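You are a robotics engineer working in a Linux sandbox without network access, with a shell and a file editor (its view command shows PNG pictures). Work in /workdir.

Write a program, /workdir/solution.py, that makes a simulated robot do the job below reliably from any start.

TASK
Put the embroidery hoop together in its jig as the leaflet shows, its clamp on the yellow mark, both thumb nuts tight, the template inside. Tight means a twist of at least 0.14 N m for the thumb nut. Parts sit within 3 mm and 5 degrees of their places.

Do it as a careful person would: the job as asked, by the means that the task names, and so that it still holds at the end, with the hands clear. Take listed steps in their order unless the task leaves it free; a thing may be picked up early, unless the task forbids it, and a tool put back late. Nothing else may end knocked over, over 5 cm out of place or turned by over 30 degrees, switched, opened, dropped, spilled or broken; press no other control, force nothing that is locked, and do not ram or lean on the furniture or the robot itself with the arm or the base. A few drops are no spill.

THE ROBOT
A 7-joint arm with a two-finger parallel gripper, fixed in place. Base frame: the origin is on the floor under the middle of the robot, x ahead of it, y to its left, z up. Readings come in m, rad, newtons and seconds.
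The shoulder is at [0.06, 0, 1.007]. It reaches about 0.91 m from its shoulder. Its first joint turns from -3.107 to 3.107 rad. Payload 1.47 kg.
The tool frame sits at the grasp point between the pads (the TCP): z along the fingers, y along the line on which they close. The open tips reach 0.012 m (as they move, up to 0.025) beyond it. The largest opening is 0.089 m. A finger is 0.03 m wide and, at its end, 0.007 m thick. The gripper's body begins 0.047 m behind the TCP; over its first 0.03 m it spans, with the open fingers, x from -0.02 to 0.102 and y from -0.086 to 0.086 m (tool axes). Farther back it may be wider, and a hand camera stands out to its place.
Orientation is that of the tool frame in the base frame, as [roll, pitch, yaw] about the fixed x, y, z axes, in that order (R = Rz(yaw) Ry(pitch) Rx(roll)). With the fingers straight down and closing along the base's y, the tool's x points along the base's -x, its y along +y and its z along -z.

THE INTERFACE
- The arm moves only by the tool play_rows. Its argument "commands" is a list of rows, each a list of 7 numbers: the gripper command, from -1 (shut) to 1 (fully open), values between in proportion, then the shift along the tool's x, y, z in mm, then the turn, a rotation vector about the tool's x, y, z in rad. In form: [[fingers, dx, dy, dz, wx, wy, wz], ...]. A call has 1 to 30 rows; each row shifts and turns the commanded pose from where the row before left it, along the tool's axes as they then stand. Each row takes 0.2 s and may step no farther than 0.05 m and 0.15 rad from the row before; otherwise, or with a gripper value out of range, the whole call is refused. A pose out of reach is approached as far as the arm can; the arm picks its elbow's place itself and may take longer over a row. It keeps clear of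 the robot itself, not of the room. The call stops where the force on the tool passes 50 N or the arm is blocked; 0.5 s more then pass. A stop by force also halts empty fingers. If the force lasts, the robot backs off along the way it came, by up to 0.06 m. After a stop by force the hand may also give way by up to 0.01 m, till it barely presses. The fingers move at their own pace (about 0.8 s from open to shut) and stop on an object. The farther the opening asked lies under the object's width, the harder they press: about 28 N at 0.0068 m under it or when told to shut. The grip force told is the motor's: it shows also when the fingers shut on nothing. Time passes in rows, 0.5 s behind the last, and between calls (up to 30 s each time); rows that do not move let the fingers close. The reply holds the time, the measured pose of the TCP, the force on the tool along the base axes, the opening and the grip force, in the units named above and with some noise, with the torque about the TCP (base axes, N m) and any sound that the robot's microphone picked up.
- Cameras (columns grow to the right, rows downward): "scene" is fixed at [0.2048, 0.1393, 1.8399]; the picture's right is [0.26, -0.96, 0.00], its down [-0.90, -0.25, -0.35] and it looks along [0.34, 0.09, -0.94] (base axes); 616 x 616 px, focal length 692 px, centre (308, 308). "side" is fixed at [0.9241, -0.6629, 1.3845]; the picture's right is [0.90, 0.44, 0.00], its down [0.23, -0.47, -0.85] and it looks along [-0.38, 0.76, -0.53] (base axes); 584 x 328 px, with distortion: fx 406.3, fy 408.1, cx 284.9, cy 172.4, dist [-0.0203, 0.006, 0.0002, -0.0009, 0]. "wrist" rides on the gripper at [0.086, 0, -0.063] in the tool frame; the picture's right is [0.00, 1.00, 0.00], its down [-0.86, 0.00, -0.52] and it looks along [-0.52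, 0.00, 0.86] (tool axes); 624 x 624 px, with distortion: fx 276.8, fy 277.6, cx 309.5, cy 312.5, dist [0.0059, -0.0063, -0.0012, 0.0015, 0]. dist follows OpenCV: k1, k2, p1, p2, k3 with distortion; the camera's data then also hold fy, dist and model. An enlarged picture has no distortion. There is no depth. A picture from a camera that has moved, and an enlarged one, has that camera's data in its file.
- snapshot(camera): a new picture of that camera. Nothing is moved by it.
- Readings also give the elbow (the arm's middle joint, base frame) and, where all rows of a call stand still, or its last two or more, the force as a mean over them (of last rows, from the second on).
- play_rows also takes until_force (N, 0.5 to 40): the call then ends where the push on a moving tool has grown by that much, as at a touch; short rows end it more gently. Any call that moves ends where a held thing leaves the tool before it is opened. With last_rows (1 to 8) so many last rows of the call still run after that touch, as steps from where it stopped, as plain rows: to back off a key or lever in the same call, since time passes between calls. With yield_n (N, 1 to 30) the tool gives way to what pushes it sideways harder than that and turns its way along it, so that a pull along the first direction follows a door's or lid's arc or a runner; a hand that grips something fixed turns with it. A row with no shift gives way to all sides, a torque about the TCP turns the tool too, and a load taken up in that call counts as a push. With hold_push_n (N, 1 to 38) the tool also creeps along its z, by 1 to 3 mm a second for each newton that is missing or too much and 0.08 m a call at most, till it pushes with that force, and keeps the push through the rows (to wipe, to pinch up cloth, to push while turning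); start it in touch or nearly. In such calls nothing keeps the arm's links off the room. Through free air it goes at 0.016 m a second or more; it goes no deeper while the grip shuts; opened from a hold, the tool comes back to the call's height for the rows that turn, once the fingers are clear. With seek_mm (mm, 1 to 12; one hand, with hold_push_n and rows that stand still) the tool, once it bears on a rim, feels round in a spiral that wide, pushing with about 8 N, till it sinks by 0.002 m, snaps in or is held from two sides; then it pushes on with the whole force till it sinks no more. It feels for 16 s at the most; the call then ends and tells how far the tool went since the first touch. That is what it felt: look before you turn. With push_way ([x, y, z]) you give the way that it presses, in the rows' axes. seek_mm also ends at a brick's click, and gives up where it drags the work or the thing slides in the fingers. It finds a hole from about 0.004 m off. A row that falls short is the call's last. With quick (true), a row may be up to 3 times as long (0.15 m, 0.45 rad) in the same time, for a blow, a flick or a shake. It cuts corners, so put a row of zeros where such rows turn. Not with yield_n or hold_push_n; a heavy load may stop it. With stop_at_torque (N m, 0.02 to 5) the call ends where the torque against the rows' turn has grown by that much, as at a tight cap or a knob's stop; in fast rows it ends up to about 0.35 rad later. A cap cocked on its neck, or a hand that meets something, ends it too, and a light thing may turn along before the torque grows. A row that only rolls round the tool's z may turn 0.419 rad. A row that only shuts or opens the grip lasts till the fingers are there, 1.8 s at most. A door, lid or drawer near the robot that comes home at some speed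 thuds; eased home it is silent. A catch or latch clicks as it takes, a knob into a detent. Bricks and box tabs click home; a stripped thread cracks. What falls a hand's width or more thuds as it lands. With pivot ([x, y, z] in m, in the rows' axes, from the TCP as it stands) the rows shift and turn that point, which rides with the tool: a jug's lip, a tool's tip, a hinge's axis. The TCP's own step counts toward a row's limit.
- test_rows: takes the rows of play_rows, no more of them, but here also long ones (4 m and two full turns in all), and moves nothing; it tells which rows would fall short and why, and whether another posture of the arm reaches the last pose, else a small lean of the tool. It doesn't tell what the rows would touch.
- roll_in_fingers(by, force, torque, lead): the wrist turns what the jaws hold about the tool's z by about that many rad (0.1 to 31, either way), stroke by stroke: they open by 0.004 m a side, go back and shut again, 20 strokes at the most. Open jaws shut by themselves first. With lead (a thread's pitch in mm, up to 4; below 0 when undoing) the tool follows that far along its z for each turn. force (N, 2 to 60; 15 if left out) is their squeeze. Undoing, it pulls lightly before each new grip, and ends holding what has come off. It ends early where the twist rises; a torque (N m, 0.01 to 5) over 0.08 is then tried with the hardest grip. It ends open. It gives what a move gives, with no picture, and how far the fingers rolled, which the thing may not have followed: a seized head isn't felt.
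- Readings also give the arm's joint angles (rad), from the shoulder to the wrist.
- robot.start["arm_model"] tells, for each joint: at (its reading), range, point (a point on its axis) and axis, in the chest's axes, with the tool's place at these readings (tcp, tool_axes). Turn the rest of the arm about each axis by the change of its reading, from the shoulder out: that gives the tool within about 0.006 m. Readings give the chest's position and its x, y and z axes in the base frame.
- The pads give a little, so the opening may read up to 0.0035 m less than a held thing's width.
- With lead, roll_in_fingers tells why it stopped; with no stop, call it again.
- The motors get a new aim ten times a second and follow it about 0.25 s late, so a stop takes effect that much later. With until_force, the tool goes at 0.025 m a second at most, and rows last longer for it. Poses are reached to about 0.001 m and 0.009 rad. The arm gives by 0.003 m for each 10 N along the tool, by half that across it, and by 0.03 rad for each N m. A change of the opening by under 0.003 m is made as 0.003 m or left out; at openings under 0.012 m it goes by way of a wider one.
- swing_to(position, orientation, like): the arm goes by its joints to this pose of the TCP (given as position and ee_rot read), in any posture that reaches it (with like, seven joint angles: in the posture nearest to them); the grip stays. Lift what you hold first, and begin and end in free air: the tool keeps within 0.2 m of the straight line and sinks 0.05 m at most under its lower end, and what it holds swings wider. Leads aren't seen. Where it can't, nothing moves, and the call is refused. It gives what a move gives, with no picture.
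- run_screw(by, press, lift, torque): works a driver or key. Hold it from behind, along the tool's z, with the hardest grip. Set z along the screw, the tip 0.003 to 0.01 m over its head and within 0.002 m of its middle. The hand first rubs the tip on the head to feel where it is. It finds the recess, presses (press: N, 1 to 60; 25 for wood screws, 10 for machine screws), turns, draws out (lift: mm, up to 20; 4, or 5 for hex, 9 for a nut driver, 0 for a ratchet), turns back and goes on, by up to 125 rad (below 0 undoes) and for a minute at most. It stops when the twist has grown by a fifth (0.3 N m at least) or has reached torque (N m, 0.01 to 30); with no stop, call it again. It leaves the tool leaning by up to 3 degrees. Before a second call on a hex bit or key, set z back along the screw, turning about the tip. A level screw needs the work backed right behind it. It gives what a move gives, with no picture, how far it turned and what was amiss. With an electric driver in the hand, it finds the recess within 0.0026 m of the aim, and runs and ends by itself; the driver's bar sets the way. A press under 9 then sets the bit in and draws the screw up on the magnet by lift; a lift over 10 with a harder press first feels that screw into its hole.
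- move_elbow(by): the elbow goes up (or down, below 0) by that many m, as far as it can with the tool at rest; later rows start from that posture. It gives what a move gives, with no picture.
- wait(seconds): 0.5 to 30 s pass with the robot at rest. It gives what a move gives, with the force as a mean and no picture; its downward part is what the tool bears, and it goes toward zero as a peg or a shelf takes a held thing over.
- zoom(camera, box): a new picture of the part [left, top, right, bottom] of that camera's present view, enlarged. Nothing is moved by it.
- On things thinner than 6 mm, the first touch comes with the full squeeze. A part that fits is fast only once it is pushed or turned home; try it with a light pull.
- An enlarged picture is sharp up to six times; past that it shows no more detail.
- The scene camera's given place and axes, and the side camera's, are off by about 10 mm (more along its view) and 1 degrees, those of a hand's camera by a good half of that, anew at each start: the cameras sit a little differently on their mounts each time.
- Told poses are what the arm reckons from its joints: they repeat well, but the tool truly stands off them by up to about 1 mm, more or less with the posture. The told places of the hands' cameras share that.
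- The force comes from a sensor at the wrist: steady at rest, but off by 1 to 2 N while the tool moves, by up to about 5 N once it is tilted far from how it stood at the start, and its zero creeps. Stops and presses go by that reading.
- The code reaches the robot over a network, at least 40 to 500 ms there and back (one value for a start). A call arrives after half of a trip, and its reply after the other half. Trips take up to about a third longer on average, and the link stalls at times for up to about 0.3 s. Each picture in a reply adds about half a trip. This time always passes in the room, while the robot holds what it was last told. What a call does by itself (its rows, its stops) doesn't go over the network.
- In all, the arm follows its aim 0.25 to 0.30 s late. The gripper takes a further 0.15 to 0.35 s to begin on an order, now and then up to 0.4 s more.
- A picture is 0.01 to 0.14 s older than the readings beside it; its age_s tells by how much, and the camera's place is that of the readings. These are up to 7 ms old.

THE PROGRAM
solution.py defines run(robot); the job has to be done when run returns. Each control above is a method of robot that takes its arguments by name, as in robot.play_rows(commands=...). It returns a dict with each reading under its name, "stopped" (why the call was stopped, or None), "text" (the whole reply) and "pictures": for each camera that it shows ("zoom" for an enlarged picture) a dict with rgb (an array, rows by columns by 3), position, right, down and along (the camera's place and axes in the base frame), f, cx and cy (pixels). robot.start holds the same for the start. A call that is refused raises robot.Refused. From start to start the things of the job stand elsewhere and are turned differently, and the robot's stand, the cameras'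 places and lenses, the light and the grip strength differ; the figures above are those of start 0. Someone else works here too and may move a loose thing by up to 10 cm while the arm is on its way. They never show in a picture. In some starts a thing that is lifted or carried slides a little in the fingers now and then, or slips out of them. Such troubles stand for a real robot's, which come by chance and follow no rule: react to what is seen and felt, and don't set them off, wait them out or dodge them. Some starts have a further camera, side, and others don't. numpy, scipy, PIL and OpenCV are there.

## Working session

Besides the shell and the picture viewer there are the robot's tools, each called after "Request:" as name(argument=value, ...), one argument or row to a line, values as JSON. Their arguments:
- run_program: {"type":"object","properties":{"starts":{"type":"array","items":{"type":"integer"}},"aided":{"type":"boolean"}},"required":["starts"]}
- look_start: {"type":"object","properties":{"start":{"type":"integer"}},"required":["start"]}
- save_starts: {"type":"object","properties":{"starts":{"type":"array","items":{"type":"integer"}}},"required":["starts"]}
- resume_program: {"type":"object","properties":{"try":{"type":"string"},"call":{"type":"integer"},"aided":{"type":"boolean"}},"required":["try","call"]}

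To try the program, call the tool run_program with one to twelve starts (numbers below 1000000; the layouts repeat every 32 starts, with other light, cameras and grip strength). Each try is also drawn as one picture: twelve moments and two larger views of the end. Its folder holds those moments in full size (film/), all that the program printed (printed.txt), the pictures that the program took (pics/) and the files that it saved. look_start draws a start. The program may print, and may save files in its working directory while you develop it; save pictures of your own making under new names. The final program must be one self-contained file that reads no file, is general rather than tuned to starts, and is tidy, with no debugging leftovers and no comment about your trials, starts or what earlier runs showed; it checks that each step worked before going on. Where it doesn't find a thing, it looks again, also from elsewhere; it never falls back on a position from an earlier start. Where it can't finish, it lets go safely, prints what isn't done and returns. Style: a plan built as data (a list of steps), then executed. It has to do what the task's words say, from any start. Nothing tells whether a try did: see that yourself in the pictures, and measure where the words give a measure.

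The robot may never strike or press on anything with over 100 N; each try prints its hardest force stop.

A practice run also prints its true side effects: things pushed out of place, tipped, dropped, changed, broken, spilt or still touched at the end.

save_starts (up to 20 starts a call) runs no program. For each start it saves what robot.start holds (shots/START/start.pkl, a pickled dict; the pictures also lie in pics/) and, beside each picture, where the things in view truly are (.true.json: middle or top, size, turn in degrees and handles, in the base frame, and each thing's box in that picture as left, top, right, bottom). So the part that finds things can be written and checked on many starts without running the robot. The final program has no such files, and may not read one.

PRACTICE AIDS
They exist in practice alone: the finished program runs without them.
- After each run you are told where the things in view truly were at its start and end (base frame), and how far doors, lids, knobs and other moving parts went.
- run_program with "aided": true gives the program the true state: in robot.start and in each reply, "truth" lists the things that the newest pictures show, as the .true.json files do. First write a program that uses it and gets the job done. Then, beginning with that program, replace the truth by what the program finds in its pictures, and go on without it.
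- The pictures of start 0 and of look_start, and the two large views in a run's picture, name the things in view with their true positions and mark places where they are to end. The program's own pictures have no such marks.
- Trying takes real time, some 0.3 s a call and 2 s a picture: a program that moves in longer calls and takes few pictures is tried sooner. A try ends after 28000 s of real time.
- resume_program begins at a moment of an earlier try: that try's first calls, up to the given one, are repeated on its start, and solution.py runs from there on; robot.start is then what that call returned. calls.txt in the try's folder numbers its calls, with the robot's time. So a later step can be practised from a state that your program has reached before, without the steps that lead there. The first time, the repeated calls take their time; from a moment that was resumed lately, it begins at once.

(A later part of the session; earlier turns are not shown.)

```bash
cd /workdir && ls && wc -l src/*.py solution.py && cat dev/torture.py && cat dev/build.py
```

```text
dev
pics
runs
shots
solution.py
src
start0
    70 src/a_geom.py
   188 src/b_solids.py
   217 src/c_parts.py
   376 src/d_vision.py
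   235 src/e_arm.py
   455 src/f_job.py
   266 src/g_plan.py
  1881 solution.py
  3688 total
# ---- practice only: let parts go on their way, skip the screwing
MOST_TRIES = 90
BUDGET = {"outer ring": 2, "inner ring": 3, "hoop arm": 2, "thumb nut": 3, "template": 2}
_RNG, _DONE, _TRIES = [None], {}, {}
_put_in0, _play0, _sits0, _do0 = Assembly.put_in, Arm.play, Assembly.sits, Assembly.do
def _put_in(self, step, turn):
    if _RNG[0] is None: _RNG[0] = np.random.default_rng(int(abs(self.jig[0, 3]) * 1e7))
    rng = _RNG[0]
    if _DONE.get(step, 0) < BUDGET[step.part.name]:
        _DONE[step] = _DONE.get(step, 0) + 1
        goal = self.raised(shift(*rng.uniform(-0.025, 0.025, 2)) @ self.seat(step) @ turn @ inv(self.grip))
        self.arm.drop = (goal[:3, 3], rng.uniform(0.0, 0.15))
        self.travel(goal)
        self.arm.drop = (goal[:3, 3], 9)
        self.arm.play([self.arm.aim])
    return _put_in0(self, step, turn)
def _play(self, poses, **options):
    drop = getattr(self, "drop", None)
    near = [] if drop is None else [k for k, T in enumerate(poses) if norm((T[:3, 3] - drop[0])[:2]) < drop[1]]
    if not near: return _play0(self, poses, **options)
    self.drop, k = None, near[0]
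    if k > 24:
        _play0(self, poses[:k - 10]); poses, k = poses[k - 10:], 10
    batch = poses[:k + 3]; batch += [batch[-1]] * 3
    steps = [inv(a) @ b for a, b in zip([self.aim] + batch, batch)]
    wide = float(np.clip((self.opening + 0.02 - 0.0447) / 0.0441, -1, 1))
    rows = [[self.fingers if j < k - 1 else wide, *(s[:3, 3] / MM).tolist(), *rotvec(s).tolist()] for j, s in enumerate(steps)]
    note("-- released")
    self.call("play_rows", commands=rows)
    raise Trouble("released, not felt")
def _screw_down(self, step, nut):
    if self.held is not None:
        nut.pose, self.held = self.arm.pose @ self.grip, None
        self.arm.screw(3.0, FIRM_TWIST)
def _sits(self, step, thing, directions):
    if step.screwed:
        thing.pose = shift(z=0.004) @ self.seat(step); return True
    return _sits0(self, step, thing, directions)
def _do(self, step, wanted):
    _TRIES[step] = _TRIES.get(step, 0) + 1
    if _TRIES[step] > 4 + 2 * BUDGET[step.part.name]: raise RuntimeError("stuck")
    return _do0(self, step, wanted)
Assembly.put_in, Arm.play, Assembly.screw_down, Assembly.sits, Assembly.do = _put_in, _play, _screw_down, _sits, _do
import sys,glob
mode=sys.argv[1] if len(sys.argv)>1 else 'dev'
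s=''.join(open(f).read() for f in sorted(glob.glob('/workdir/src/*.py')))
if mode=='final':
    s=''.join(l for l in s.splitlines(True) if not l.rstrip().endswith('# DEV'))
else:
    for f in sys.argv[2:]: s+='\n\n'+open(f).read()
    s+=open('/workdir/dev/hooks.py').read()
open('/workdir/solution.py','w').write(s)
compile(s,'solution.py','exec'); print(mode,len(s.splitlines()),'lines')
```

```bash
cd /workdir && cat src/a_geom.py src/b_solids.py src/c_parts.py
```

```text
import itertools

import cv2
import numpy as np
from scipy import ndimage
from scipy.optimize import least_squares
from scipy.spatial.transform import Rotation

MM = 0.001
UP = np.array([0.0, 0.0, 1.0])


# ---------------------------------------------------------------- poses (4 x 4)

def pose(position=(0, 0, 0), turn=(0, 0, 0)):
    """A pose from a position and a rotation vector or matrix."""
    T = np.eye(4)
    turn = np.asarray(turn, float)
    T[:3, :3] = turn if turn.ndim == 2 else Rotation.from_rotvec(turn).as_matrix()
    T[:3, 3] = position
    return T


def shift(x=0.0, y=0.0, z=0.0):
    return pose((x, y, z))


def spin(angle):
    return pose(turn=(0, 0, angle))


def inv(T):
    return pose(-T[:3, :3].T @ T[:3, 3], T[:3, :3].T)


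def apply(T, points):
    return np.asarray(points, float) @ T[:3, :3].T + T[:3, 3]


def rotvec(T):
    return Rotation.from_matrix(T[:3, :3]).as_rotvec()


def heading(T):
    return float(np.arctan2(T[1, 0], T[0, 0]))


def tilt(T):
    return float(np.arccos(np.clip(T[2, 2], -1, 1)))


def level(T):
    return shift(*T[:3, 3]) @ spin(heading(T))


def wrap(angle):
    return (angle + np.pi) % (2 * np.pi) - np.pi


def norm(v):
    return float(np.linalg.norm(v))


def unit(v):
    return v / np.maximum(np.linalg.norm(v, axis=-1, keepdims=True), 1e-12)


def apart(A, B):
    """Distance and angle between two poses."""
    return norm(A[:3, 3] - B[:3, 3]), norm(rotvec(inv(A) @ B))


# ---------------------------------------------------------------- solids
# A solid gives its edges as seen from an eye (points, tangents, whether they lie
# on its outline, whether they face the eye) and tells which lines of sight it cuts.

SKIN = 0.2 * MM


def slab(origin, way, low, high):
    way = np.where(np.abs(way) < 1e-12, 1e-12, way)
    a, b = (low - origin) / way, (high - origin) / way
    return np.minimum(a, b), np.maximum(a, b)


class Box:
    def __init__(self, x, y, z, pitch=3.0, drawn=True):
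        self.low, self.high = np.sort(np.array([x, y, z], float) * MM, axis=1).T
        self.drawn = drawn
        points, tangents, first, second = [], [], [], []
        axes = np.eye(3)
        for k in range(3):
            i, j = (k + 1) % 3, (k + 2) % 3
            length = self.high[k] - self.low[k]
            n = int(round(length / (pitch * MM))) if drawn else 0
            for si, sj, step in itertools.product((-1, 1), (-1, 1), range(n)):
                p = np.empty(3)
                p[k] = self.low[k] + length * (step + 0.5) / n
                p[i] = self.high[i] if si > 0 else self.low[i]
                p[j] = self.high[j] if sj > 0 else self.low[j]
                points.append(p)
                tangents.append(axes[k])
                first.append(si * axes[i])
                second.append(sj * axes[j])
        self.rims = [np.reshape(v, (-1, 3)) for v in (points, tangents, first, second)]

    def edges(self, eye):
        return facing(*self.rims, eye)

    def cuts(self, points, eye):
        near, far = slab(points, eye - points, self.low + SKIN, self.high - SKIN)
        return np.maximum(near.max(1), 0) < np.minimum(far.min(1), 1)

    def gap(self, points):
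        out = np.maximum(self.low - points, points - self.high)
        return np.linalg.norm(np.maximum(out, 0), axis=1) + np.minimum(out.max(1), 0)


class Lathe:
    """A turned solid about a vertical axis; its profile of (radius, height) runs
    outward along the bottom, up the outside and back in along the top."""

    def __init__(self, x, y, profile, count=24, drawn=True):
        self.axis = np.array([x, y, 0.0]) * MM
        self.profile = np.array(profile, float) * MM
        self.drawn = drawn
        along = unit(np.roll(self.profile, -1, axis=0) - self.profile)
        self.normals = np.c_[along[:, 1], -along[:, 0]]
        self.bore = self.profile[:, 0].min()
        angles = (np.arange(count) + 0.5) * 2 * np.pi / count
        out = np.c_[np.cos(angles), np.sin(angles), np.zeros(count)]
        rims = [(self.axis + r * out + z * UP, np.cross(UP, out),
                 self.normals[k - 1, 0] * out + self.normals[k - 1, 1] * UP,
                 self.normals[k, 0] * out + self.normals[k, 1] * UP)
                for k, (r, z) in enumerate(self.profile) if r > 0]
        self.rims = [np.concatenate(v) for v in zip(*rims)]
        self.walls = [(self.profile[k], self.profile[k + 1], self.normals[k])
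                      for k in range(len(self.profile) - 1) if self.normals[k, 0] > 0.1]

    def edges(self, eye):
        found = [facing(*self.rims, eye)]
        to = eye - self.axis
        for (r0, z0), (r1, z1), (nr, nz) in self.walls:
            c = (r0 - nz * (to[2] - z0) / nr) / max(np.hypot(to[0], to[1]), 1e-9)
            n = int((z1 - z0) / (2.1 * MM))
            for side in (-1, 1) if n else ():
                a = np.arctan2(to[1], to[0]) + side * np.arccos(np.clip(c, -1, 1))
                out = np.array([np.cos(a), np.sin(a), 0.0])
                line = (r1 - r0) * out + (z1 - z0) * UP
                points = self.axis + r0 * out + z0 * UP + np.outer((np.arange(n) + 0.5) / n, line)
                found.append((points, np.tile(unit(line), (n, 1)), np.ones(n, bool), np.full(n, abs(c) < 1)))
        return [np.concatenate(v) for v in zip(*found)]

    def cuts(self, points, eye):
        o, d = points - self.axis, eye - points
        hit = np.zeros(len(points), bool)
        for (r0, z0), (r1, z1), _ in self.walls:
            near, far = slab(o[:, 2], d[:, 2], z0 + SKIN / 2, z1 - SKIN / 2)
            near, far = np.maximum(near, 0), np.minimum(far, 1)
            closest = -(o[:, :2] * d[:, :2]).sum(1) / np.maximum((d[:, :2] ** 2).sum(1), 1e-12)
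            inside = beyond_bore = False
            for t in (near, far, np.clip(closest, near, far)):
                p = o + t[:, None] * d
                r = np.hypot(p[:, 0], p[:, 1])
                inside = inside | (r < r0 + (r1 - r0) * (p[:, 2] - z0) / (z1 - z0) - SKIN)
                beyond_bore = beyond_bore | (r > self.bore + SKIN) | (self.bore == 0)
            hit |= (near < far) & inside & beyond_bore
        return hit

    def gap(self, points):
        o = points - self.axis
        r = np.hypot(o[:, 0], o[:, 1])
        radial = r - self.profile[:, 0].max()
        if self.bore > 0:
            radial = np.maximum(radial, self.bore - r)
        out = np.c_[radial, np.maximum(self.profile[:, 1].min() - o[:, 2], o[:, 2] - self.profile[:, 1].max())]
        return np.linalg.norm(np.maximum(out, 0), axis=1) + np.minimum(out.max(1), 0)


class Trace:
    """A line through the given points (mm) that shows as an edge, on a face with the given normal."""
    drawn = True

    def __init__(self, corners, pitch=2.0, face=UP):
        corners = np.array(corners, float) * MM
        pieces = []
        for a, b in zip(corners[:-1], corners[1:]):
            n = max(1, int(round(norm(b - a) / (pitch * MM))))
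            pieces.append((a + np.outer((np.arange(n) + 0.5) / n, b - a), np.tile(unit(b - a), (n, 1))))
        self.points, self.tangents = (np.concatenate(v) for v in zip(*pieces))
        self.face = np.array(face, float)

    def edges(self, eye):
        return self.points, self.tangents, np.ones(len(self.points), bool), (eye - self.points) @ self.face > 0

    def cuts(self, points, eye):
        return np.zeros(len(points), bool)

    def gap(self, points):
        return np.full(len(points), np.inf)


class Placed:
    """A solid in another pose."""

    def __init__(self, solid, T):
        self.solid, self.pose, self.back, self.drawn = solid, T, inv(T), solid.drawn

    def edges(self, eye):
        points, tangents, outline, front = self.solid.edges(apply(self.back, eye))
        return apply(self.pose, points), tangents @ self.pose[:3, :3].T, outline, front

    def cuts(self, points, eye):
        return self.solid.cuts(apply(self.back, points), apply(self.back, eye))

    def gap(self, points):
        return self.solid.gap(apply(self.back, points))


def facing(points, tangents, first, second, eye):
    to = eye - points
    a, b = (first * to).sum(1) > 0, (second * to).sum(1) > 0
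    return points, tangents, a ^ b, a | b


def peg(x, y, z0, z1, radius, chamfer, inset, **how):
    return Lathe(x, y, [(0, z0), (radius, z0), (radius, z1 - chamfer), (radius - inset, z1), (0, z1)], **how)


def circle(x, y, z, radius, count=16, **how):
    angles = np.linspace(0, 2 * np.pi, count + 1)
    reach = radius / np.cos(np.pi / count)
    return Trace(np.c_[x + reach * np.cos(angles), y + reach * np.sin(angles), np.full(count + 1, z)], pitch=99, **how)


def rectangle(x, y, z, **how):
    return Trace([(x[i], y[j], z) for i, j in ((0, 0), (1, 0), (1, 1), (0, 1), (0, 0))], **how)


def gaps(points, bodies):
    """How far each point lies from the nearest of the bodies."""
    least = np.full(len(points), np.inf)
    for solids, T in bodies:
        local = apply(inv(T), points)
        for solid in solids:
            least = np.minimum(least, solid.gap(local))
    return least


def hidden(points, eye, bodies):
    """Which of the points (base frame) the bodies, pairs of solids and a pose, hide from the eye."""
    hit = np.zeros(len(points), bool)
    for solids, T in bodies:
        back = inv(T)
        local, local_eye = apply(back, points), apply(back, eye)
        for solid in solids:
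            hit |= solid.cuts(local, local_eye)
    return hit


# ---------------------------------------------------------------- the hand (tool frame)

FULL_OPENING = 0.0888
FINGER_HALF = 15.5 * MM


def tip_reach(opening):
    """How far the finger tips stand beyond the TCP."""
    return float(np.interp(opening, [0, 0.008, 0.022, 0.045, 0.067, 0.089],
                           [0.0240, 0.0244, 0.0250, 0.0231, 0.0192, 0.0120]))


def hand_solids(opening):
    """What the hand hides from its camera."""
    tip, half = tip_reach(opening) / MM, opening / 2 / MM
    steps = ((16, 7.5, -0.6), (17, 11.5, 20), (20, 18, 40), (20, 24, 49), (20, 32, 55), (20, 55, 60))
    return [Box((-40, 24), (-55, 55), (-110, -44), drawn=False)] + [
        Box((-x, x), (s * (half - 0.6), s * (half + out)), (-90, tip - back), drawn=False)
        for s in (1, -1) for x, out, back in steps]


def pad_outlines(opening):
    """The lower and the far edge of both pads of the wide open hand."""
    half = opening / 2 / MM
    return [Trace(line, pitch=0.7, face=(0, -s, 0)) for s in (1, -1)
            for line in ([(-11.5, s * half, 10.5), (11.5, s * half, 10.5)],
                         [(-14.3, s * half, 7.5), (-14.3, s * half, -20)])]


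def finger_points(opening):
    tip, half = tip_reach(opening), opening / 2
    rows = [(0, 0), (0, 0.0035), (0, 0.007), (0.009, 0), (0.009, 0.007), (0.017, 0.013), (0.035, 0.02)]
    return np.array([(x, s * (half + out), tip - back) for x in np.linspace(-FINGER_HALF, FINGER_HALF, 7)
                     for s in (1, -1) for back, out in rows])


BODY_POINTS = np.array([(x, y, z) for z in (-0.047, -0.08) for x in (-0.04, 0.0, 0.04) for y in (-0.086, 0, 0.086)]
                       + [(x, y, z) for z in (-0.047, -0.08) for x in (0.075, 0.105) for y in (-0.03, 0.03)]
                       + [(0.08 * np.cos(a), 0.08 * np.sin(a), z) for z in (-0.14, -0.2, -0.26)
                          for a in np.arange(8) * np.pi / 4])


def hand_points(opening):
    return np.r_[finger_points(opening), BODY_POINTS]


# ---------------------------------------------------------------- the parts (sizes in mm)
# The jig's frame lies in the middle of its top, x along it and the yellow mark at -y.
# A part's frame lies in its underside.

BOARD_Z = -16 * MM
TABLE_Z = -22 * MM
REST_Z = -1.2 * MM
EAR_TOP = 17.3
ARM_THICKNESS = 2.9
STUD_X = 74.0
STUD_TOP = 29.4
NUT_HEIGHT = 15.6
CORNERS = list(itertools.product((1, -1), (1, -1)))

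JIG_BASE = [Box((-160, 160), (-95, 95), (-16, 0), drawn=False),
            Box((-34, 34), (-99, -95), (-13.5, 0), drawn=False),
            rectangle((-34, 34), (-93.1, -66), 0.1, pitch=3)]
JIG_PINS = ([Box((s * 122.2, s * 137.8), (-11.8, 11.8), (0, EAR_TOP)) for s in (1, -1)]
            + [peg(s * 52.6, t * 52.6, 0, 9.35, 5, 2.35, 1.93, count=12) for s, t in CORNERS]
            + [peg(s * 92, t * 21.9, 0, 17.35, 5, 2.35, 1.93, count=12) for s, t in CORNERS])
MARK = [Box((-37, 37), (-101, -63), (-16, 0.1), drawn=False)]
BOARD = [Box((-360, 360), (-268, 332), (-22, -16), drawn=False),
         Box((-900, 900), (-310, 500), (-60, -22), drawn=False)]
ARM_REST = ([Box((175, 295), (-225, -115), (-16, -12), drawn=False)]
            + [Box((x, x + 8), (-220, -120), (-12, -1.2), drawn=False) for x in (200.6, 260.6)])
LEAFLET = [Box((-215, 215), (130 + 0.35 * h, 330), (h - 16, h + 14), drawn=False) for h in range(0, 270, 30)]
BESIDE_BOARD = [Box((-900, -412), (-310, -80), (-22, 75), drawn=False),
                Box((-900, -423), (-80, 500), (-22, 56), drawn=False),
                Box((540, 900), (-310, 500), (-22, 250), drawn=False)]


def pinch(x, y, tip_z, closing, width, lean=0.0):
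    """The tool's pose that takes a part at (x, y), closing along the given heading and
    leaning about that line, with the lowest corner of the tips at tip_z (all in mm)."""
    along = np.array([np.cos(closing), np.sin(closing), 0.0])
    axes = pose(turn=np.c_[np.cross(along, -UP), along, -UP]) @ pose(turn=(0, lean, 0))
    middle = np.array([x, y, tip_z]) * MM + UP * (FINGER_HALF - 0.001) * abs(np.sin(lean))
    return shift(*middle) @ axes @ shift(z=-tip_reach(width * MM))


class Grasp:
    """lying: the part's pose, if it doesn't lie upright. direct: whether the part can be put in from this grasp."""

    def __init__(self, x, y, tip_z, closing, width, lean=0.0, cost=0.0, play=11.0, lying=np.eye(4), direct=True):
        self.pose = inv(lying) @ pinch(x, y, tip_z, closing, width, lean)
        self.width = width * MM
        self.opening = (width + play) * MM
        self.cost, self.direct = cost + 4 * abs(lean), direct


def wall_grasps(radius, width, tip_z, angles, lean=0.0, cost=lambda a, s: 0.0):
    """Grasps across a ring's wall; a leaning finger is slid along so that it bears about the chosen point."""
    slide = np.sin(lean) * 12.0
    return [Grasp(radius * np.cos(a) - s * slide * np.sin(a), radius * np.sin(a) + s * slide * np.cos(a),
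                  tip_z, a + (s < 0) * np.pi, width, lean, cost(a, s), play=13.0)
            for a in np.radians(angles) for s in (1, -1)]


def clamp_out_of_sight(angle, side):
    """Whether the hand's camera loses the outer ring's clamp with that grasp of its wall."""
    return side * np.cos(angle) > 0.3 or np.sin(angle) > 0.55


def round_grasps(tip_z, width, lean=0.0, aside=0.0, closings=range(0, 360, 15), **how):
    """Grasps across a round part, with the fingers' middle so far aside of it."""
    return [Grasp(-aside * np.sin(a), aside * np.cos(a), tip_z, a, width, lean, **{"play": 14.0, **how})
            for a in np.radians(closings)]


def nut_grasps():
    """An upright nut is taken squarely if there is room; a fallen one so that it can be turned toward upright."""
    on_side = pose((0, NUT_HEIGHT / 2 * MM, 11 * MM), (np.pi / 2, 0, 0))
    on_top = pose((0, 0, NUT_HEIGHT * MM), (np.pi, 0, 0))
    grasps = round_grasps(2.0, 22) + round_grasps(2.0, 22, cost=3, play=7.0) + round_grasps(6.0, 22, cost=5, play=7.0)
    for lean, aside in ((0.3, 0), (0, 6), (0, -6), (0.3, -5), (0.6, -6), (0, 10), (0, -10)):
        grasps += round_grasps(2.0, 22, lean, aside, cost=6 + abs(aside) / 3, play=8.0, direct=False)
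    for lean, aside in itertools.product((0.35, 0.0), (0, 6, -6)):
        for closing, side in ((0, -1), (180, 1)):
            grasps += round_grasps(3.0, 22, side * lean, aside, [closing], cost=6 - 12 * lean + abs(aside) / 2,
                                   play=10.0, lying=on_side, direct=False)
    for lean in (0.55, 0.35):
        grasps += round_grasps(1.5, 22, -lean, 8 * lean, cost=8 - 12 * lean, play=10.0, lying=on_top, direct=False)
    return grasps


class Part:
    """period: the turn after which it looks the same (0 if round); face: the height of its
    broad top (mm); colour: the name of its colour; extent: its x and y range and height (mm);
    postures: the turns about the vertical and about its x after which it may be mistaken for itself."""

    def __init__(self, name, solids, period, face, colour, extent, grasps=(), postures=((0, 0),)):
        self.name, self.solids, self.period, self.postures = name, solids, period, postures
        self.face, self.colour, self.grasps = face * MM, colour, grasps
        x, y, height = extent
        self.corners = np.array(list(itertools.product(x, y, (0, height)))) * MM
        self.middle = self.corners.mean(0)
        self.radius = max(np.abs(x).max(), np.abs(y).max()) * MM
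        self.points = np.concatenate([s.edges(UP)[0] for s in solids if s.drawn])[::3]

    def resting(self, axes, middle, floor):
        """The pose with the axes of the given one that rests on a level, its middle over a point."""
        T = pose(turn=axes[:3, :3]) @ shift(*-self.middle)
        return shift(*middle[:2], floor - apply(T, self.corners)[:, 2].min()) @ T

    def unspun(self, T, like):
        """A round part's pose with its x level if it lies on its side, else near that of another pose."""
        if self.period:
            return T
        x, y, _ = (np.cross(UP, T[:3, 2]) if abs(T[2, 2]) < 0.6 else like[:3, 0]) @ T[:3, :3]
        return T @ spin(np.arctan2(y, x))


JIG = Part("jig", JIG_BASE + JIG_PINS, period=2 * np.pi, face=0, colour=None, extent=((-160, 160), (-95, 95), 17))

OUTER = Part(
    "outer ring",
    [Lathe(0, 0, [(60.7, 0.4), (68.55, 0.4), (68.55, 10.8), (60.7, 10.8)], count=90)]
    + [solid for s in (1, -1) for solid in (
        Box((s * 2.2, s * 13.8), (-82.6, -67.5), (0.4, 10.8), pitch=1.5),
        Placed(Lathe(0, 0, [(0, 13.8), (4, 13.8), (4, 24), (0, 24)], count=12),
               pose((0, -76.8 * MM, 5.5 * MM), (0, s * np.pi / 2, 0))))],
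    period=2 * np.pi, face=10.8, colour="pale", extent=((-69, 69), (-83, 69), 11),
    grasps=wall_grasps(70.6, 23.5, 1.5, [-90])
    + [grasp for lean in (0, 0.3, 0.6) for tip_z in (1.5, 4.5)
       for grasp in wall_grasps(63.6, 9.5, tip_z, range(-40, 221, 20 if lean else 10), lean,
                                lambda a, s: 0.7 * tip_z + 2 * clamp_out_of_sight(a, s))])
CLAMP_COLOURS = [("pale", 1.0, (4, 8, 12), (-72, -76, -80), 10.8), ("pale", -1.0, (16, 18), (-72, -76, -80), 9.0),
                 ("pale", -0.3, (0,), (-72, -76, -80), 10.8), ("brass", 0.7, (16, 19, 22), (-75, -77, -79), 9.0)]

INNER = Part(
    "inner ring",
    [Lathe(0, 0, [(52.9, 0), (58.85, 0), (60, 1.4), (60, EAR_TOP), (52.9, EAR_TOP)], count=90)]
    + [solid for s in (1, -1) for solid in (
        Box((s * 57, s * 99.8), (-15.8, 15.8), (11.6, EAR_TOP), pitch=2),
        peg(s * STUD_X, 0, EAR_TOP, STUD_TOP, 2.4, 2.1, 0.9, count=12),
        peg(s * 92, 0, EAR_TOP, 22.9, 2.5, 3.3, 1.0, count=12))],
    period=np.pi, face=EAR_TOP, colour="green", extent=((-100, 100), (-60, 60), STUD_TOP),
    grasps=[grasp for lean in (0, 0.15, 0.3, 0.45, 0.6, 0.75, 0.9, 1.05, -0.15, -0.3)
            for grasp in wall_grasps(55.5, 8.5, 6.0, range(-140, -39, 10), lean, lambda a, s: np.cos(a) ** 2 / 2)]
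    + wall_grasps(55.5, 8.5, 11.5, range(-130, -49, 20), cost=lambda a, s: 6))

ARM = Part(
    "hoop arm",
    [Box((-11, 77), (-16, 16), (0, ARM_THICKNESS), drawn=False),
     Box((74.2, 77), (-16, 16), (0, 15.6), drawn=False),
     Trace([(x, y, ARM_THICKNESS) for x, y in ((74, 16.05), (-11, 16.05), (-11, -16.05), (74, -16.05))], pitch=1.5),
     Trace([(-11, 16, 0.25), (-11, -16, 0.25)], pitch=1.5, face=(-1, 0, 0)),
     rectangle((74.2, 77), (-16, 16), 15.6),
     circle(0, 0, ARM_THICKNESS, 3.0, 24), circle(18, 0, ARM_THICKNESS, 3.0, 24)],
    period=2 * np.pi, face=ARM_THICKNESS, colour="pale", extent=((-11, 77), (-16, 16), 16),
    postures=((0, 0), (np.pi, 0)),
    grasps=[Grasp(x, 0, tip_z, s * np.pi / 2, 32, lean, cost + (s < 0), play=10.0)
            for x, tip_z, cost in ((41, -7.5, 0), (66, 1.0, 3), (44, -3, 4), (56, -3, 4), (20, -3, 6), (4, -3, 8))
            for s in (1, -1) for lean in (0, 0.1, -0.1, 0.2, -0.2, 0.3, -0.3)]
    + [Grasp(75.5, y, tip_z, closing, 3, lean, cost=6.0 + abs(y) / 5 + tip_z - 4.5, play=14.0)
       for y in (0, 10, -10) for tip_z in (4.5, 8) for closing in (0, np.pi) for lean in (0, 0.15, -0.15, 0.3, -0.3)])

NUT = Part(
    "thumb nut", [peg(0, 0, 0, NUT_HEIGHT, 11, 3.3, 1.95, count=48), circle(0, 0, 0, 2.6, face=-UP)],
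    period=0, face=NUT_HEIGHT - 3, colour="brass", extent=((-11, 11), (-11, 11), NUT_HEIGHT),
    postures=[(0, 0), (0, np.pi)] + [(a, np.pi / 2) for a in np.arange(12) * np.pi / 6], grasps=nut_grasps())

TEMPLATE = Part(
    "template",
    [Lathe(0, 0, [(0, 0), (52, 0), (52, 2.4), (0, 2.4)], drawn=False), circle(0, 0, 2.4, 52, 96),
     peg(0, 0, 2.4, 28.2, 8, 1.0, 1.0)],
    period=0, face=2.4, colour="pale", extent=((-52, 52), (-52, 52), 28.2),
    grasps=[grasp for lean in (0, 0.3, 0.6) for tip_z in (7.0, 15.0)
            for grasp in round_grasps(tip_z, 16, lean, cost=3 * bool(lean) + (tip_z - 7) / 2)])
```

```bash
cd /workdir && cat src/d_vision.py
```

```text
# ---------------------------------------------------------------- seeing

def camera_pose(picture):
    u, _, vt = np.linalg.svd(np.c_[picture["right"], picture["down"], picture["along"]])
    return pose(picture["position"], u @ vt)


class View:
    """An undistorted picture and its camera's pose; a wrist picture also knows the tool and the hand."""

    def __init__(self, picture, camera, tool=None, opening=None, gains=1.0):
        self.rgb, self.f = np.ascontiguousarray(picture["rgb"]), float(picture["f"])
        self.centre = np.array([picture["cx"], picture["cy"]], float) - 0.5
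        if picture.get("dist") is not None:
            lens = np.array([[self.f, 0, self.centre[0]], [0, picture["fy"], self.centre[1]], [0, 0, 1]])
            ideal = np.array([[self.f, 0, self.centre[0]], [0, self.f, self.centre[1]], [0, 0, 1]])
            self.rgb = cv2.undistort(self.rgb, lens, np.array(picture["dist"], float), None, ideal)
        self.size = np.array(self.rgb.shape[1::-1])
        self.smooth = cv2.GaussianBlur(self.rgb.astype(np.float32), (0, 0), 0.8)
        self.camera, self.tool, self.opening, self.gains = camera, tool, opening, gains
        self.hand = [] if tool is None else [(hand_solids(opening), tool)]
        self.maps = {}

    @property
    def eye(self):
        return self.camera[:3, 3]

    def project(self, points):
        local = apply(inv(self.camera), points)
        depth = np.maximum(local[:, 2], 1e-4)
        return local[:, :2] / depth[:, None] * self.f + self.centre, depth

    def shows(self, points, others=(), hand=True):
        pixels, _ = self.project(points)
        seen = ((pixels > 5) & (pixels < self.size - 6)).all(1)
        seen[seen] = ~hidden(points[seen], self.eye, list(others) + (self.hand if hand else []))
        return seen

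    def meets(self, point, height):
        """Where the line of sight through a point crosses a level."""
        way = point - self.eye
        return self.eye + way * (height - self.eye[2]) / way[2]

    def read(self, name, pixels, blur=0.5):
        """Values at some pixels of a colour's map or of the map of edges, spread over so many pixels."""
        blur = 2 ** (np.round(2 * np.log2(np.clip(blur, 0.5, 16))) / 2)
        if name not in self.maps:
            self.maps[name] = edge_map(self.smooth) if name == "edges" else colour_map(self.smooth * self.gains, name)
        if (name, blur) not in self.maps:
            self.maps[name, blur] = cv2.GaussianBlur(self.maps[name], (0, 0), blur)
        at = np.clip(pixels + 0.5, 0, self.size - 1).astype(np.int32)
        return self.maps[name, blur][at[..., 1], at[..., 0]]


def edge_map(image):
    """Products of the colour gradients, which tell where edges are and how they run."""
    gx, gy = (cv2.Sobel(image, cv2.CV_32F, *d, scale=1 / 8) for d in ((1, 0), (0, 1)))
    products = np.dstack([(gx * gx).sum(2), (gx * gy).sum(2), (gy * gy).sum(2)])
    return products / (products[..., :1] + products[..., 2:] + 40.0)


def colour_map(image, name):
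    """How well each pixel has the named colour, from 0 to 1."""
    r, g, b = np.moveaxis(image, -1, 0)
    warmth = ((r + g) / 2 - b) / ((r + g) / 2 + b + 10)
    if name == "green":
        value = ((g - r) / (g + r + 10) - 0.06) / 0.12
    elif name == "brass":
        value = np.minimum((warmth - 0.32) / 0.14, (g / (r + 1) - 0.45) / 0.1)
    else:
        grey = np.minimum((0.135 - warmth) / 0.07, (0.16 - np.abs(g - r) / (g + r + 10)) / 0.08)
        value = np.minimum(grey, (b - 50) / 25)
    return np.clip(value, 0, 1).astype(np.float32)


class Edges:
    """The edges of a body that a view should show, and how they move in it."""

    def __init__(self, view, solids, T, others=(), hand=True):
        drawn = [s for s in solids if s.drawn]
        eye = apply(inv(T), view.eye)
        points, tangents, outline, front = (np.concatenate(v) for v in zip(*(s.edges(eye) for s in drawn)))
        world = apply(T, points)
        self.body, self.whole = (solids, T), int((front & outline).sum())
        front[front] = view.shows(world[front], [(solids, T), *others], hand)
        self.view, self.points = view, world[front]
        self.outline = outline[front] & ~hidden(self.points, 2 * self.points - view.eye, [(drawn, T)])
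        self.pixels, depth = view.project(self.points)
        self.along = unit(view.project(apply(T, points[front] + 1e-4 * tangents[front]))[0] - self.pixels)
        self.across = np.c_[-self.along[:, 1], self.along[:, 0]]
        self.pixel_size = depth / view.f
        self.gain = np.c_[self.across, -(self.across * (self.pixels - view.centre)).sum(1) / view.f]

    def inward(self):
        """For each point, the way across its edge that leads from the background onto the body (or zero)."""
        aside = MM * self.across @ self.view.camera[:3, :2].T
        ends = [2 * (self.points + side * aside) - self.view.eye for side in (1, -1)]
        here, there = (hidden(end, self.view.eye, [self.body]).astype(float) for end in ends)
        return self.across * (here - there)[:, None]

    def measure(self, reach):
        """Offsets (m) to the edges found within reach, and how clear these are (0 to 1)."""
        if not len(self.points):
            return np.zeros(0), np.zeros(0)
        span = int(max(2, reach / np.median(self.pixel_size))) + 1
        steps = np.arange(-span - 1, span + 2)
        profile = 0
        for side in (-1, 0, 1):
            at = (self.pixels + side * self.along)[:, None] + steps[None, :, None] * self.across[:, None]
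            at = at.astype(np.float32)
            profile = profile + cv2.remap(self.view.smooth, at[..., 0], at[..., 1], cv2.INTER_LINEAR,
                                          borderMode=cv2.BORDER_REPLICATE) / 3
        slope = np.linalg.norm(profile[:, 2:] - profile[:, :-2], axis=2) / 2
        peaks = (slope[:, 1:-1] >= slope[:, 2:]) & (slope[:, 1:-1] > slope[:, :-2]) & (slope[:, 1:-1] > 2.0)
        merit = peaks * np.minimum(slope[:, 1:-1], 12 + 0.1 * slope[:, 1:-1]) * np.exp(-1.1 * (steps[2:-2] / span) ** 2)
        rows, best = np.arange(len(merit)), merit.argmax(1) + 1
        a, b, c = (slope[rows, best + k] for k in (-1, 0, 1))
        offset = steps[1:-1][best] + np.clip(0.5 * (a - c) / np.minimum(a - 2 * b + c, -1e-6), -0.5, 0.5)
        return offset * self.pixel_size, np.where(merit.max(1) > 0, np.clip(b / 9, 0, 1), 0)

    def weighted(self, reach):
        offset, clear = self.measure(reach)
        scale = np.maximum(reach / 3.5, 0.4 * self.pixel_size)
        variance = (0.27 * MM) ** 2 + (0.5 * self.pixel_size) ** 2
        return offset, clear * np.where(self.outline, 1.0, 0.6) / (1 + (offset / scale) ** 2) / variance

    def by_body(self, pivot):
        gain = self.gain @ self.view.camera[:3, :3].T
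        return np.c_[gain, np.cross(self.points - pivot, gain)]

    def by_camera(self):
        return -np.c_[self.gain, np.cross(apply(inv(self.view.camera), self.points), self.gain)]


def nudged(T, step, pivot):
    return shift(*(pivot + step[:3])) @ pose(turn=step[3:]) @ shift(*-pivot) @ T


def region(shifts, turns, frame=np.eye(4)):
    """The half axes of a region of poses: shifts along and turns about the axes of a frame."""
    return np.diag(np.r_[shifts, turns]) @ np.kron(np.eye(2), frame[:3, :3].T)


class Probe:
    """Points on a body's outline in a view, for rating many poses near a first one."""

    def __init__(self, view, part, T, others, centre):
        edges = Edges(view, part.solids, T, others)
        keep = np.flatnonzero(edges.outline)[::1 + edges.outline.sum() // 150]
        self.view, self.colour, self.centre = view, part.colour, centre
        self.arms, self.inward, self.gain = edges.points[keep] - centre, edges.inward()[keep], edges.by_body(centre)[keep]
        x, y = edges.across[keep].T
        self.form = np.c_[x * x - 0.3, 2 * x * y, y * y - 0.3].astype(np.float32)
        self.pixel_size = view.project(centre[None])[1][0] / view.f

    def rate(self, steps, spans):
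        """How well the outline, moved by each step, lies on edges and round the body's colour."""
        blur = 0.13 * np.sqrt(np.mean((self.gain @ spans.T) ** 2, axis=0).sum()) / self.pixel_size
        moved = self.arms @ Rotation.from_rotvec(-steps[:, 3:]).as_matrix() + (self.centre + steps[:, :3])[:, None]
        pixels = self.view.project(moved.reshape(-1, 3))[0].reshape(len(steps), -1, 2)
        score = (self.view.read("edges", pixels, min(blur, 6)) * self.form).sum(2)
        if self.colour:
            offset = max(1.2 * MM / self.pixel_size, 1.5)
            score += self.view.read(self.colour, pixels + offset * self.inward, blur)
            score -= self.view.read(self.colour, pixels - (offset + blur) * self.inward, blur)
        return score.sum(1) / max(len(self.arms), 40)


def search(views, part, T, spans, others=(), pivot=None, tries=1200):
    """The pose in a region round T that suits the views best, sought from coarse to fine, and its rating."""
    random, pivot = np.random.default_rng(0), part.middle if pivot is None else pivot
    first, rating = T, 0.0
    for shares in ((1.0, 0.55, 0.3), (0.2, 0.08)):
        centre, best = apply(T, pivot), np.zeros((1, 6))
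        probes = [p for p in (Probe(view, part, T, others, centre) for view in views) if len(p.arms) >= 8]
        for share in shares if probes else ():
            steps = best[random.integers(len(best), size=tries)] + share * random.uniform(-1, 1, (tries, 6)) @ spans
            scores = sum(probe.rate(steps, share * spans) for probe in probes) / len(views)
            best, rating = steps[np.argsort(-scores)[:tries // 50]], scores.max()
        T = nudged(T, best[0], centre)
    if part is OUTER or not part.period:
        T = T @ spin(-heading(inv(first) @ T))
    return T, float(rating)


def fit(views, part, T, sigma, reach=2 * MM, others=(), pivot=None):
    """Moves a part until its edges lie on those of the views. sigma says how far it may be from
    the given pose: level shift, height, tilt, turn. Returns the pose and its match (0 to 1)."""
    prior, pivot = T, part.middle if pivot is None else pivot
    stiffness = np.diag(1 / np.array(sigma, float)[[0, 0, 1, 2, 2, 3]] ** 2)
    if not part.period:
        stiffness[3:, 3:] = np.eye(3) / sigma[2] ** 2 + 1e8 * np.outer(T[:3, 2], T[:3, 2])
    while True:
        for _ in range(2):
            centre = apply(T, pivot)
            normal = stiffness.copy()
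            right = stiffness @ np.r_[apply(prior, pivot) - centre, rotvec(prior @ inv(T))]
            for view in views:
                edges = Edges(view, part.solids, T, others)
                offset, weight = edges.weighted(reach)
                J = edges.by_body(centre)
                normal += J.T @ (J * weight[:, None])
                right += J.T @ (weight * offset)
            T = nudged(T, np.linalg.solve(normal, right), centre)
        if reach < 0.5 * MM:
            return T, match(views, part, T, others)
        reach *= 0.6


def match(views, part, T, others=()):
    """The share of a part's outline that the views show where it should be, the sharper views counting more;
    more for creases that show as well, less if little of it would show, or if it hasn't the part's colour."""
    sums = np.zeros(6)
    for view in views:
        edges = Edges(view, part.solids, T, others)
        if edges.outline.sum() < 8:
            continue
        offset, clear = edges.measure(0.6 * MM)
        shown = (np.abs(offset) < np.maximum(0.3 * MM, 0.8 * edges.pixel_size)) * np.minimum(clear * 2.5, 1)
        creases = shown[~edges.outline].sum() ** 2 / max((~edges.outline).sum(), 1) / 2
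        inward = edges.inward() * np.maximum(1.5 * MM / edges.pixel_size, 2)[:, None]
        tints = view.read(part.colour, (edges.pixels + inward)[inward.any(1)]) if part.colour else np.ones(1)
        sums += np.array([shown[edges.outline].sum(), edges.outline.sum(), max(0.2 * edges.whole, 14), creases,
                          tints.sum(), len(tints)]) * MM / np.median(edges.pixel_size)
    hits, outline, least, creases, tint, tinted = sums
    return float((hits + creases) / (max(outline, least, 1) + creases) * min(1.0, tint / max(tinted, 1) / 0.3))


def turned_to_clamp(views, T, others=(), span=np.pi):
    """The outer ring's pose, turned to where the views show its clamp, and how clearly they do (0 to 2)."""
    angles = np.arange(-span, span, 0.01)
    clearness = np.zeros((len(views), len(angles)))
    for k, view in enumerate(views):
        for colour, weight, xs, ys, z in CLAMP_COLOURS:
            spots = np.array([(s * x, y, z) for s in (1, -1) for x in xs for y in ys]) * MM
            points = apply(T, (spots @ Rotation.from_rotvec(-np.outer(angles, UP)).as_matrix()).reshape(-1, 3))
            seen = view.shows(points, others)
            values = np.where(seen, view.read(colour, view.project(points)[0]), float(weight < 0))
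            clearness[k] += weight * values.reshape(len(angles), -1).mean(1)
    clearness = ndimage.gaussian_filter1d(np.maximum(clearness, 0).sum(0), 1.5) / len(views)
    return T @ spin(angles[clearness.argmax()]), float(clearness.max())


def likeliest(fits, margin=0.04):
    """The best of some fits; a later one has to be better by the margin."""
    best = fits[0]
    for found in fits[1:]:
        best = found if found[1] > best[1] + margin else best
    return best


def locate(views, part, starts, spans, sigma, others=(), pivot=None, keep=1, tries=1200):
    """Searches round each of the starts and fits the most promising finds. Returns the best pose and its match."""
    finds = sorted((search(views, part, T, spans, others, pivot, tries) for T in starts), key=lambda f: -f[1])
    T, quality = likeliest([fit(views, part, T, sigma, 2 * MM, others, pivot) for T, _ in finds[:keep]], 0)
    if part is OUTER:
        turned, clearness = turned_to_clamp(views, T, others)
        if clearness > 0.4 and apart(turned, T)[1] > 0.02:
            return likeliest([(T, quality), fit(views, part, turned, sigma, 1.5 * MM, others, pivot)], 0)
    return T, quality


def refine_mount(views, jig, mount):
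    """Fits the wrist camera's mount and the jig's pose together, to the jig and to the open pads."""
    for reach in np.repeat([3.0, 2.0, 1.2, 0.8, 0.5], 2) * MM:
        normal = np.diag(np.r_[np.full(6, 1e2), np.full(3, 1e4), np.full(3, 1e3)])
        normal[3, 3] = normal[4, 4] = 1 / 0.0005 ** 2
        right = -normal[:, 3:5] @ rotvec(jig @ inv(level(jig)))[:2]
        for view in views:
            on_jig = Edges(view, JIG.solids, jig)
            on_pads = Edges(view, pad_outlines(view.opening), view.tool, hand=False)
            for edges, by_jig, share in ((on_jig, on_jig.by_body(jig[:3, 3]), 1.0),
                                         (on_pads, np.zeros((len(on_pads.points), 6)), 2.0)):
                offset, weight = edges.weighted(reach)
                J = np.c_[by_jig, edges.by_camera()]
                normal += share * J.T @ (J * weight[:, None])
                right += share * J.T @ (weight * offset)
        step = np.linalg.solve(normal, right)
        jig, mount = nudged(jig, step[:6], jig[:3, 3]), mount @ pose(step[6:9], step[9:])
        for view in views:
            view.camera = view.tool @ mount
    return jig, mount


def first_mount(views, sightings, mount):
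    """The mount under which the jig's poses, as each view saw it, agree best."""
    relative = [inv(view.camera) @ T for view, T in zip(views, sightings)]

    def misfit(x):
        jig, camera = level(sightings[0]) @ pose(x[:3], (0, 0, x[3])), mount @ pose(x[4:7], x[7:])
        errors = [inv(jig) @ view.tool @ camera @ seen for view, seen in zip(views, relative)]
        return np.concatenate([np.r_[e[:3, 3] / MM, rotvec(e) / 0.006] for e in errors] + [x[4:7] / 0.01, x[7:] / 0.012])

    x = least_squares(misfit, np.zeros(10), x_scale=0.01, loss="soft_l1").x
    return level(sightings[0]) @ pose(x[:3], (0, 0, x[3])), mount @ pose(x[4:7], x[7:])


CELL = 2.5 * MM
BOARD_COLOUR = np.array([150.0, 128.0, 90.0])


def from_above(view, frame, xs, ys, height, others=()):
    """The picture laid onto a level of a frame, the points of that grid and which of them it shows."""
    grid = np.stack(np.meshgrid(np.arange(*xs, CELL), np.arange(*ys, CELL), [height]), -1)[:, :, 0]
    points = apply(frame, grid.reshape(-1, 3))
    pixels = np.clip(view.project(points)[0], -9, 9999).reshape(*grid.shape[:2], 2).astype(np.float32)
    image = cv2.remap(view.smooth, pixels[..., 0], pixels[..., 1], cv2.INTER_LINEAR)
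    return image, grid, view.shows(points, others).reshape(grid.shape[:2])


def white_balance(views, jig):
    """Gains that give the board its usual colour."""
    patches = [from_above(view, jig, (-0.35, 0.35), (-0.26, 0.12), BOARD_Z, [(JIG.solids, jig)]) for view in views]
    gains = BOARD_COLOUR / np.median(np.concatenate([image[seen] for image, _, seen in patches]), axis=0)
    return (gains * np.clip(gains[1], 0.6, 1.7) / gains[1]).astype(np.float32)


def spot_jig(view, height):
    """Finds the jig by its yellow mark and its pins. Returns the pose and its match."""
    frame = shift(z=height)
    image, grid, seen = from_above(view, frame, (-0.1, 1.1), (-0.9, 0.9), 0.0)
    yellow = (colour_map(image, "brass") > 0.5) & (image[..., 1] > 0.7 * image[..., 0]) & seen
    labels, count = ndimage.label(ndimage.binary_opening(ndimage.binary_closing(yellow, iterations=1), iterations=2))
    best = (None, 0.0)
    for label in range(1, count + 1):
        patch = grid[labels == label][:, :2].astype(np.float32)
        (x, y), (a, b), angle = cv2.minAreaRect(patch)
        if not (0.05 < max(a, b) < 0.085 and 0.018 < min(a, b) < 0.055):
            continue
        mark = np.array([0, -0.083, 0])
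        for flip, lift in itertools.product((0, np.pi), (0.0, 0.01, -0.01)):
            T = (shift(*view.meets(np.array([x, y, height]), height + lift))
                 @ spin(np.radians(angle) + (b > a) * np.pi / 2 + flip) @ shift(*-mark))
            T, _ = search([view], JIG, T, region((0.009, 0.009, 0), (0, 0, 0.1)), pivot=mark, tries=600)
            found = fit([view], JIG, T, (0.01, 0.01, 0.015, 0.05), reach=4 * MM)
            best = max(best, found, key=lambda f: f[1])
    return best


def stencil(part, angle):
    """A mask that is positive on a part's top, negative around it, and sums to zero."""
    n = int(part.radius / CELL) + 6
    line = np.arange(-n, n + 1) * CELL
    grid = np.stack(np.meshgrid(line, line, [part.face - MM]), -1).reshape(-1, 3)
    gap = gaps(grid, [([s for s in part.solids if s.drawn or part in (ARM, TEMPLATE)], spin(angle))])
    inside = np.clip(0.5 - gap / CELL, 0, 1)
    around = (gap > 3 * MM) & (gap < 12 * MM)
    return (inside / inside.sum() - around / around.sum()).reshape(2 * n + 1, -1).astype(np.float32)


STENCILS = {}


def spot(view, part, jig, floor, known=()):
    """Places on a level where something of the part's colour and shape lies, other than the known bodies:
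    pairs of a score and a pose."""
    image, grid, seen = from_above(view, jig, (-0.46, 0.52), (-0.35, 0.25), floor + part.face)
    seen[seen] = ~hidden(2 * apply(jig, grid[seen]) - view.eye, view.eye, known)
    colour = np.where(seen, colour_map(image * view.gains, part.colour) - 0.5, 0).astype(np.float32)
    angles = np.arange(0, part.period, np.pi / 36) if part.period else np.zeros(1)
    if part not in STENCILS:
        STENCILS[part] = [stencil(part, a) for a in angles]
    scores = np.array([cv2.filter2D(colour, -1, k, borderType=cv2.BORDER_CONSTANT) for k in STENCILS[part]])
    found = []
    while len(found) < 4:
        k, row, column = np.unravel_index(scores.argmax(), scores.shape)
        if scores[k, row, column] < 0.2:
            break
        T = shift(*grid[row, column, :2], floor) @ spin(angles[k])
        found.append((float(scores[k, row, column]), jig @ T))
        for j, a in enumerate(angles):
            middles = grid[..., :2] + apply(spin(a), part.middle)[:2]
            scores[j][np.linalg.norm(middles - apply(T, part.middle)[:2], axis=2) < max(0.018, 0.45 * part.radius)] = 0
    return found
```

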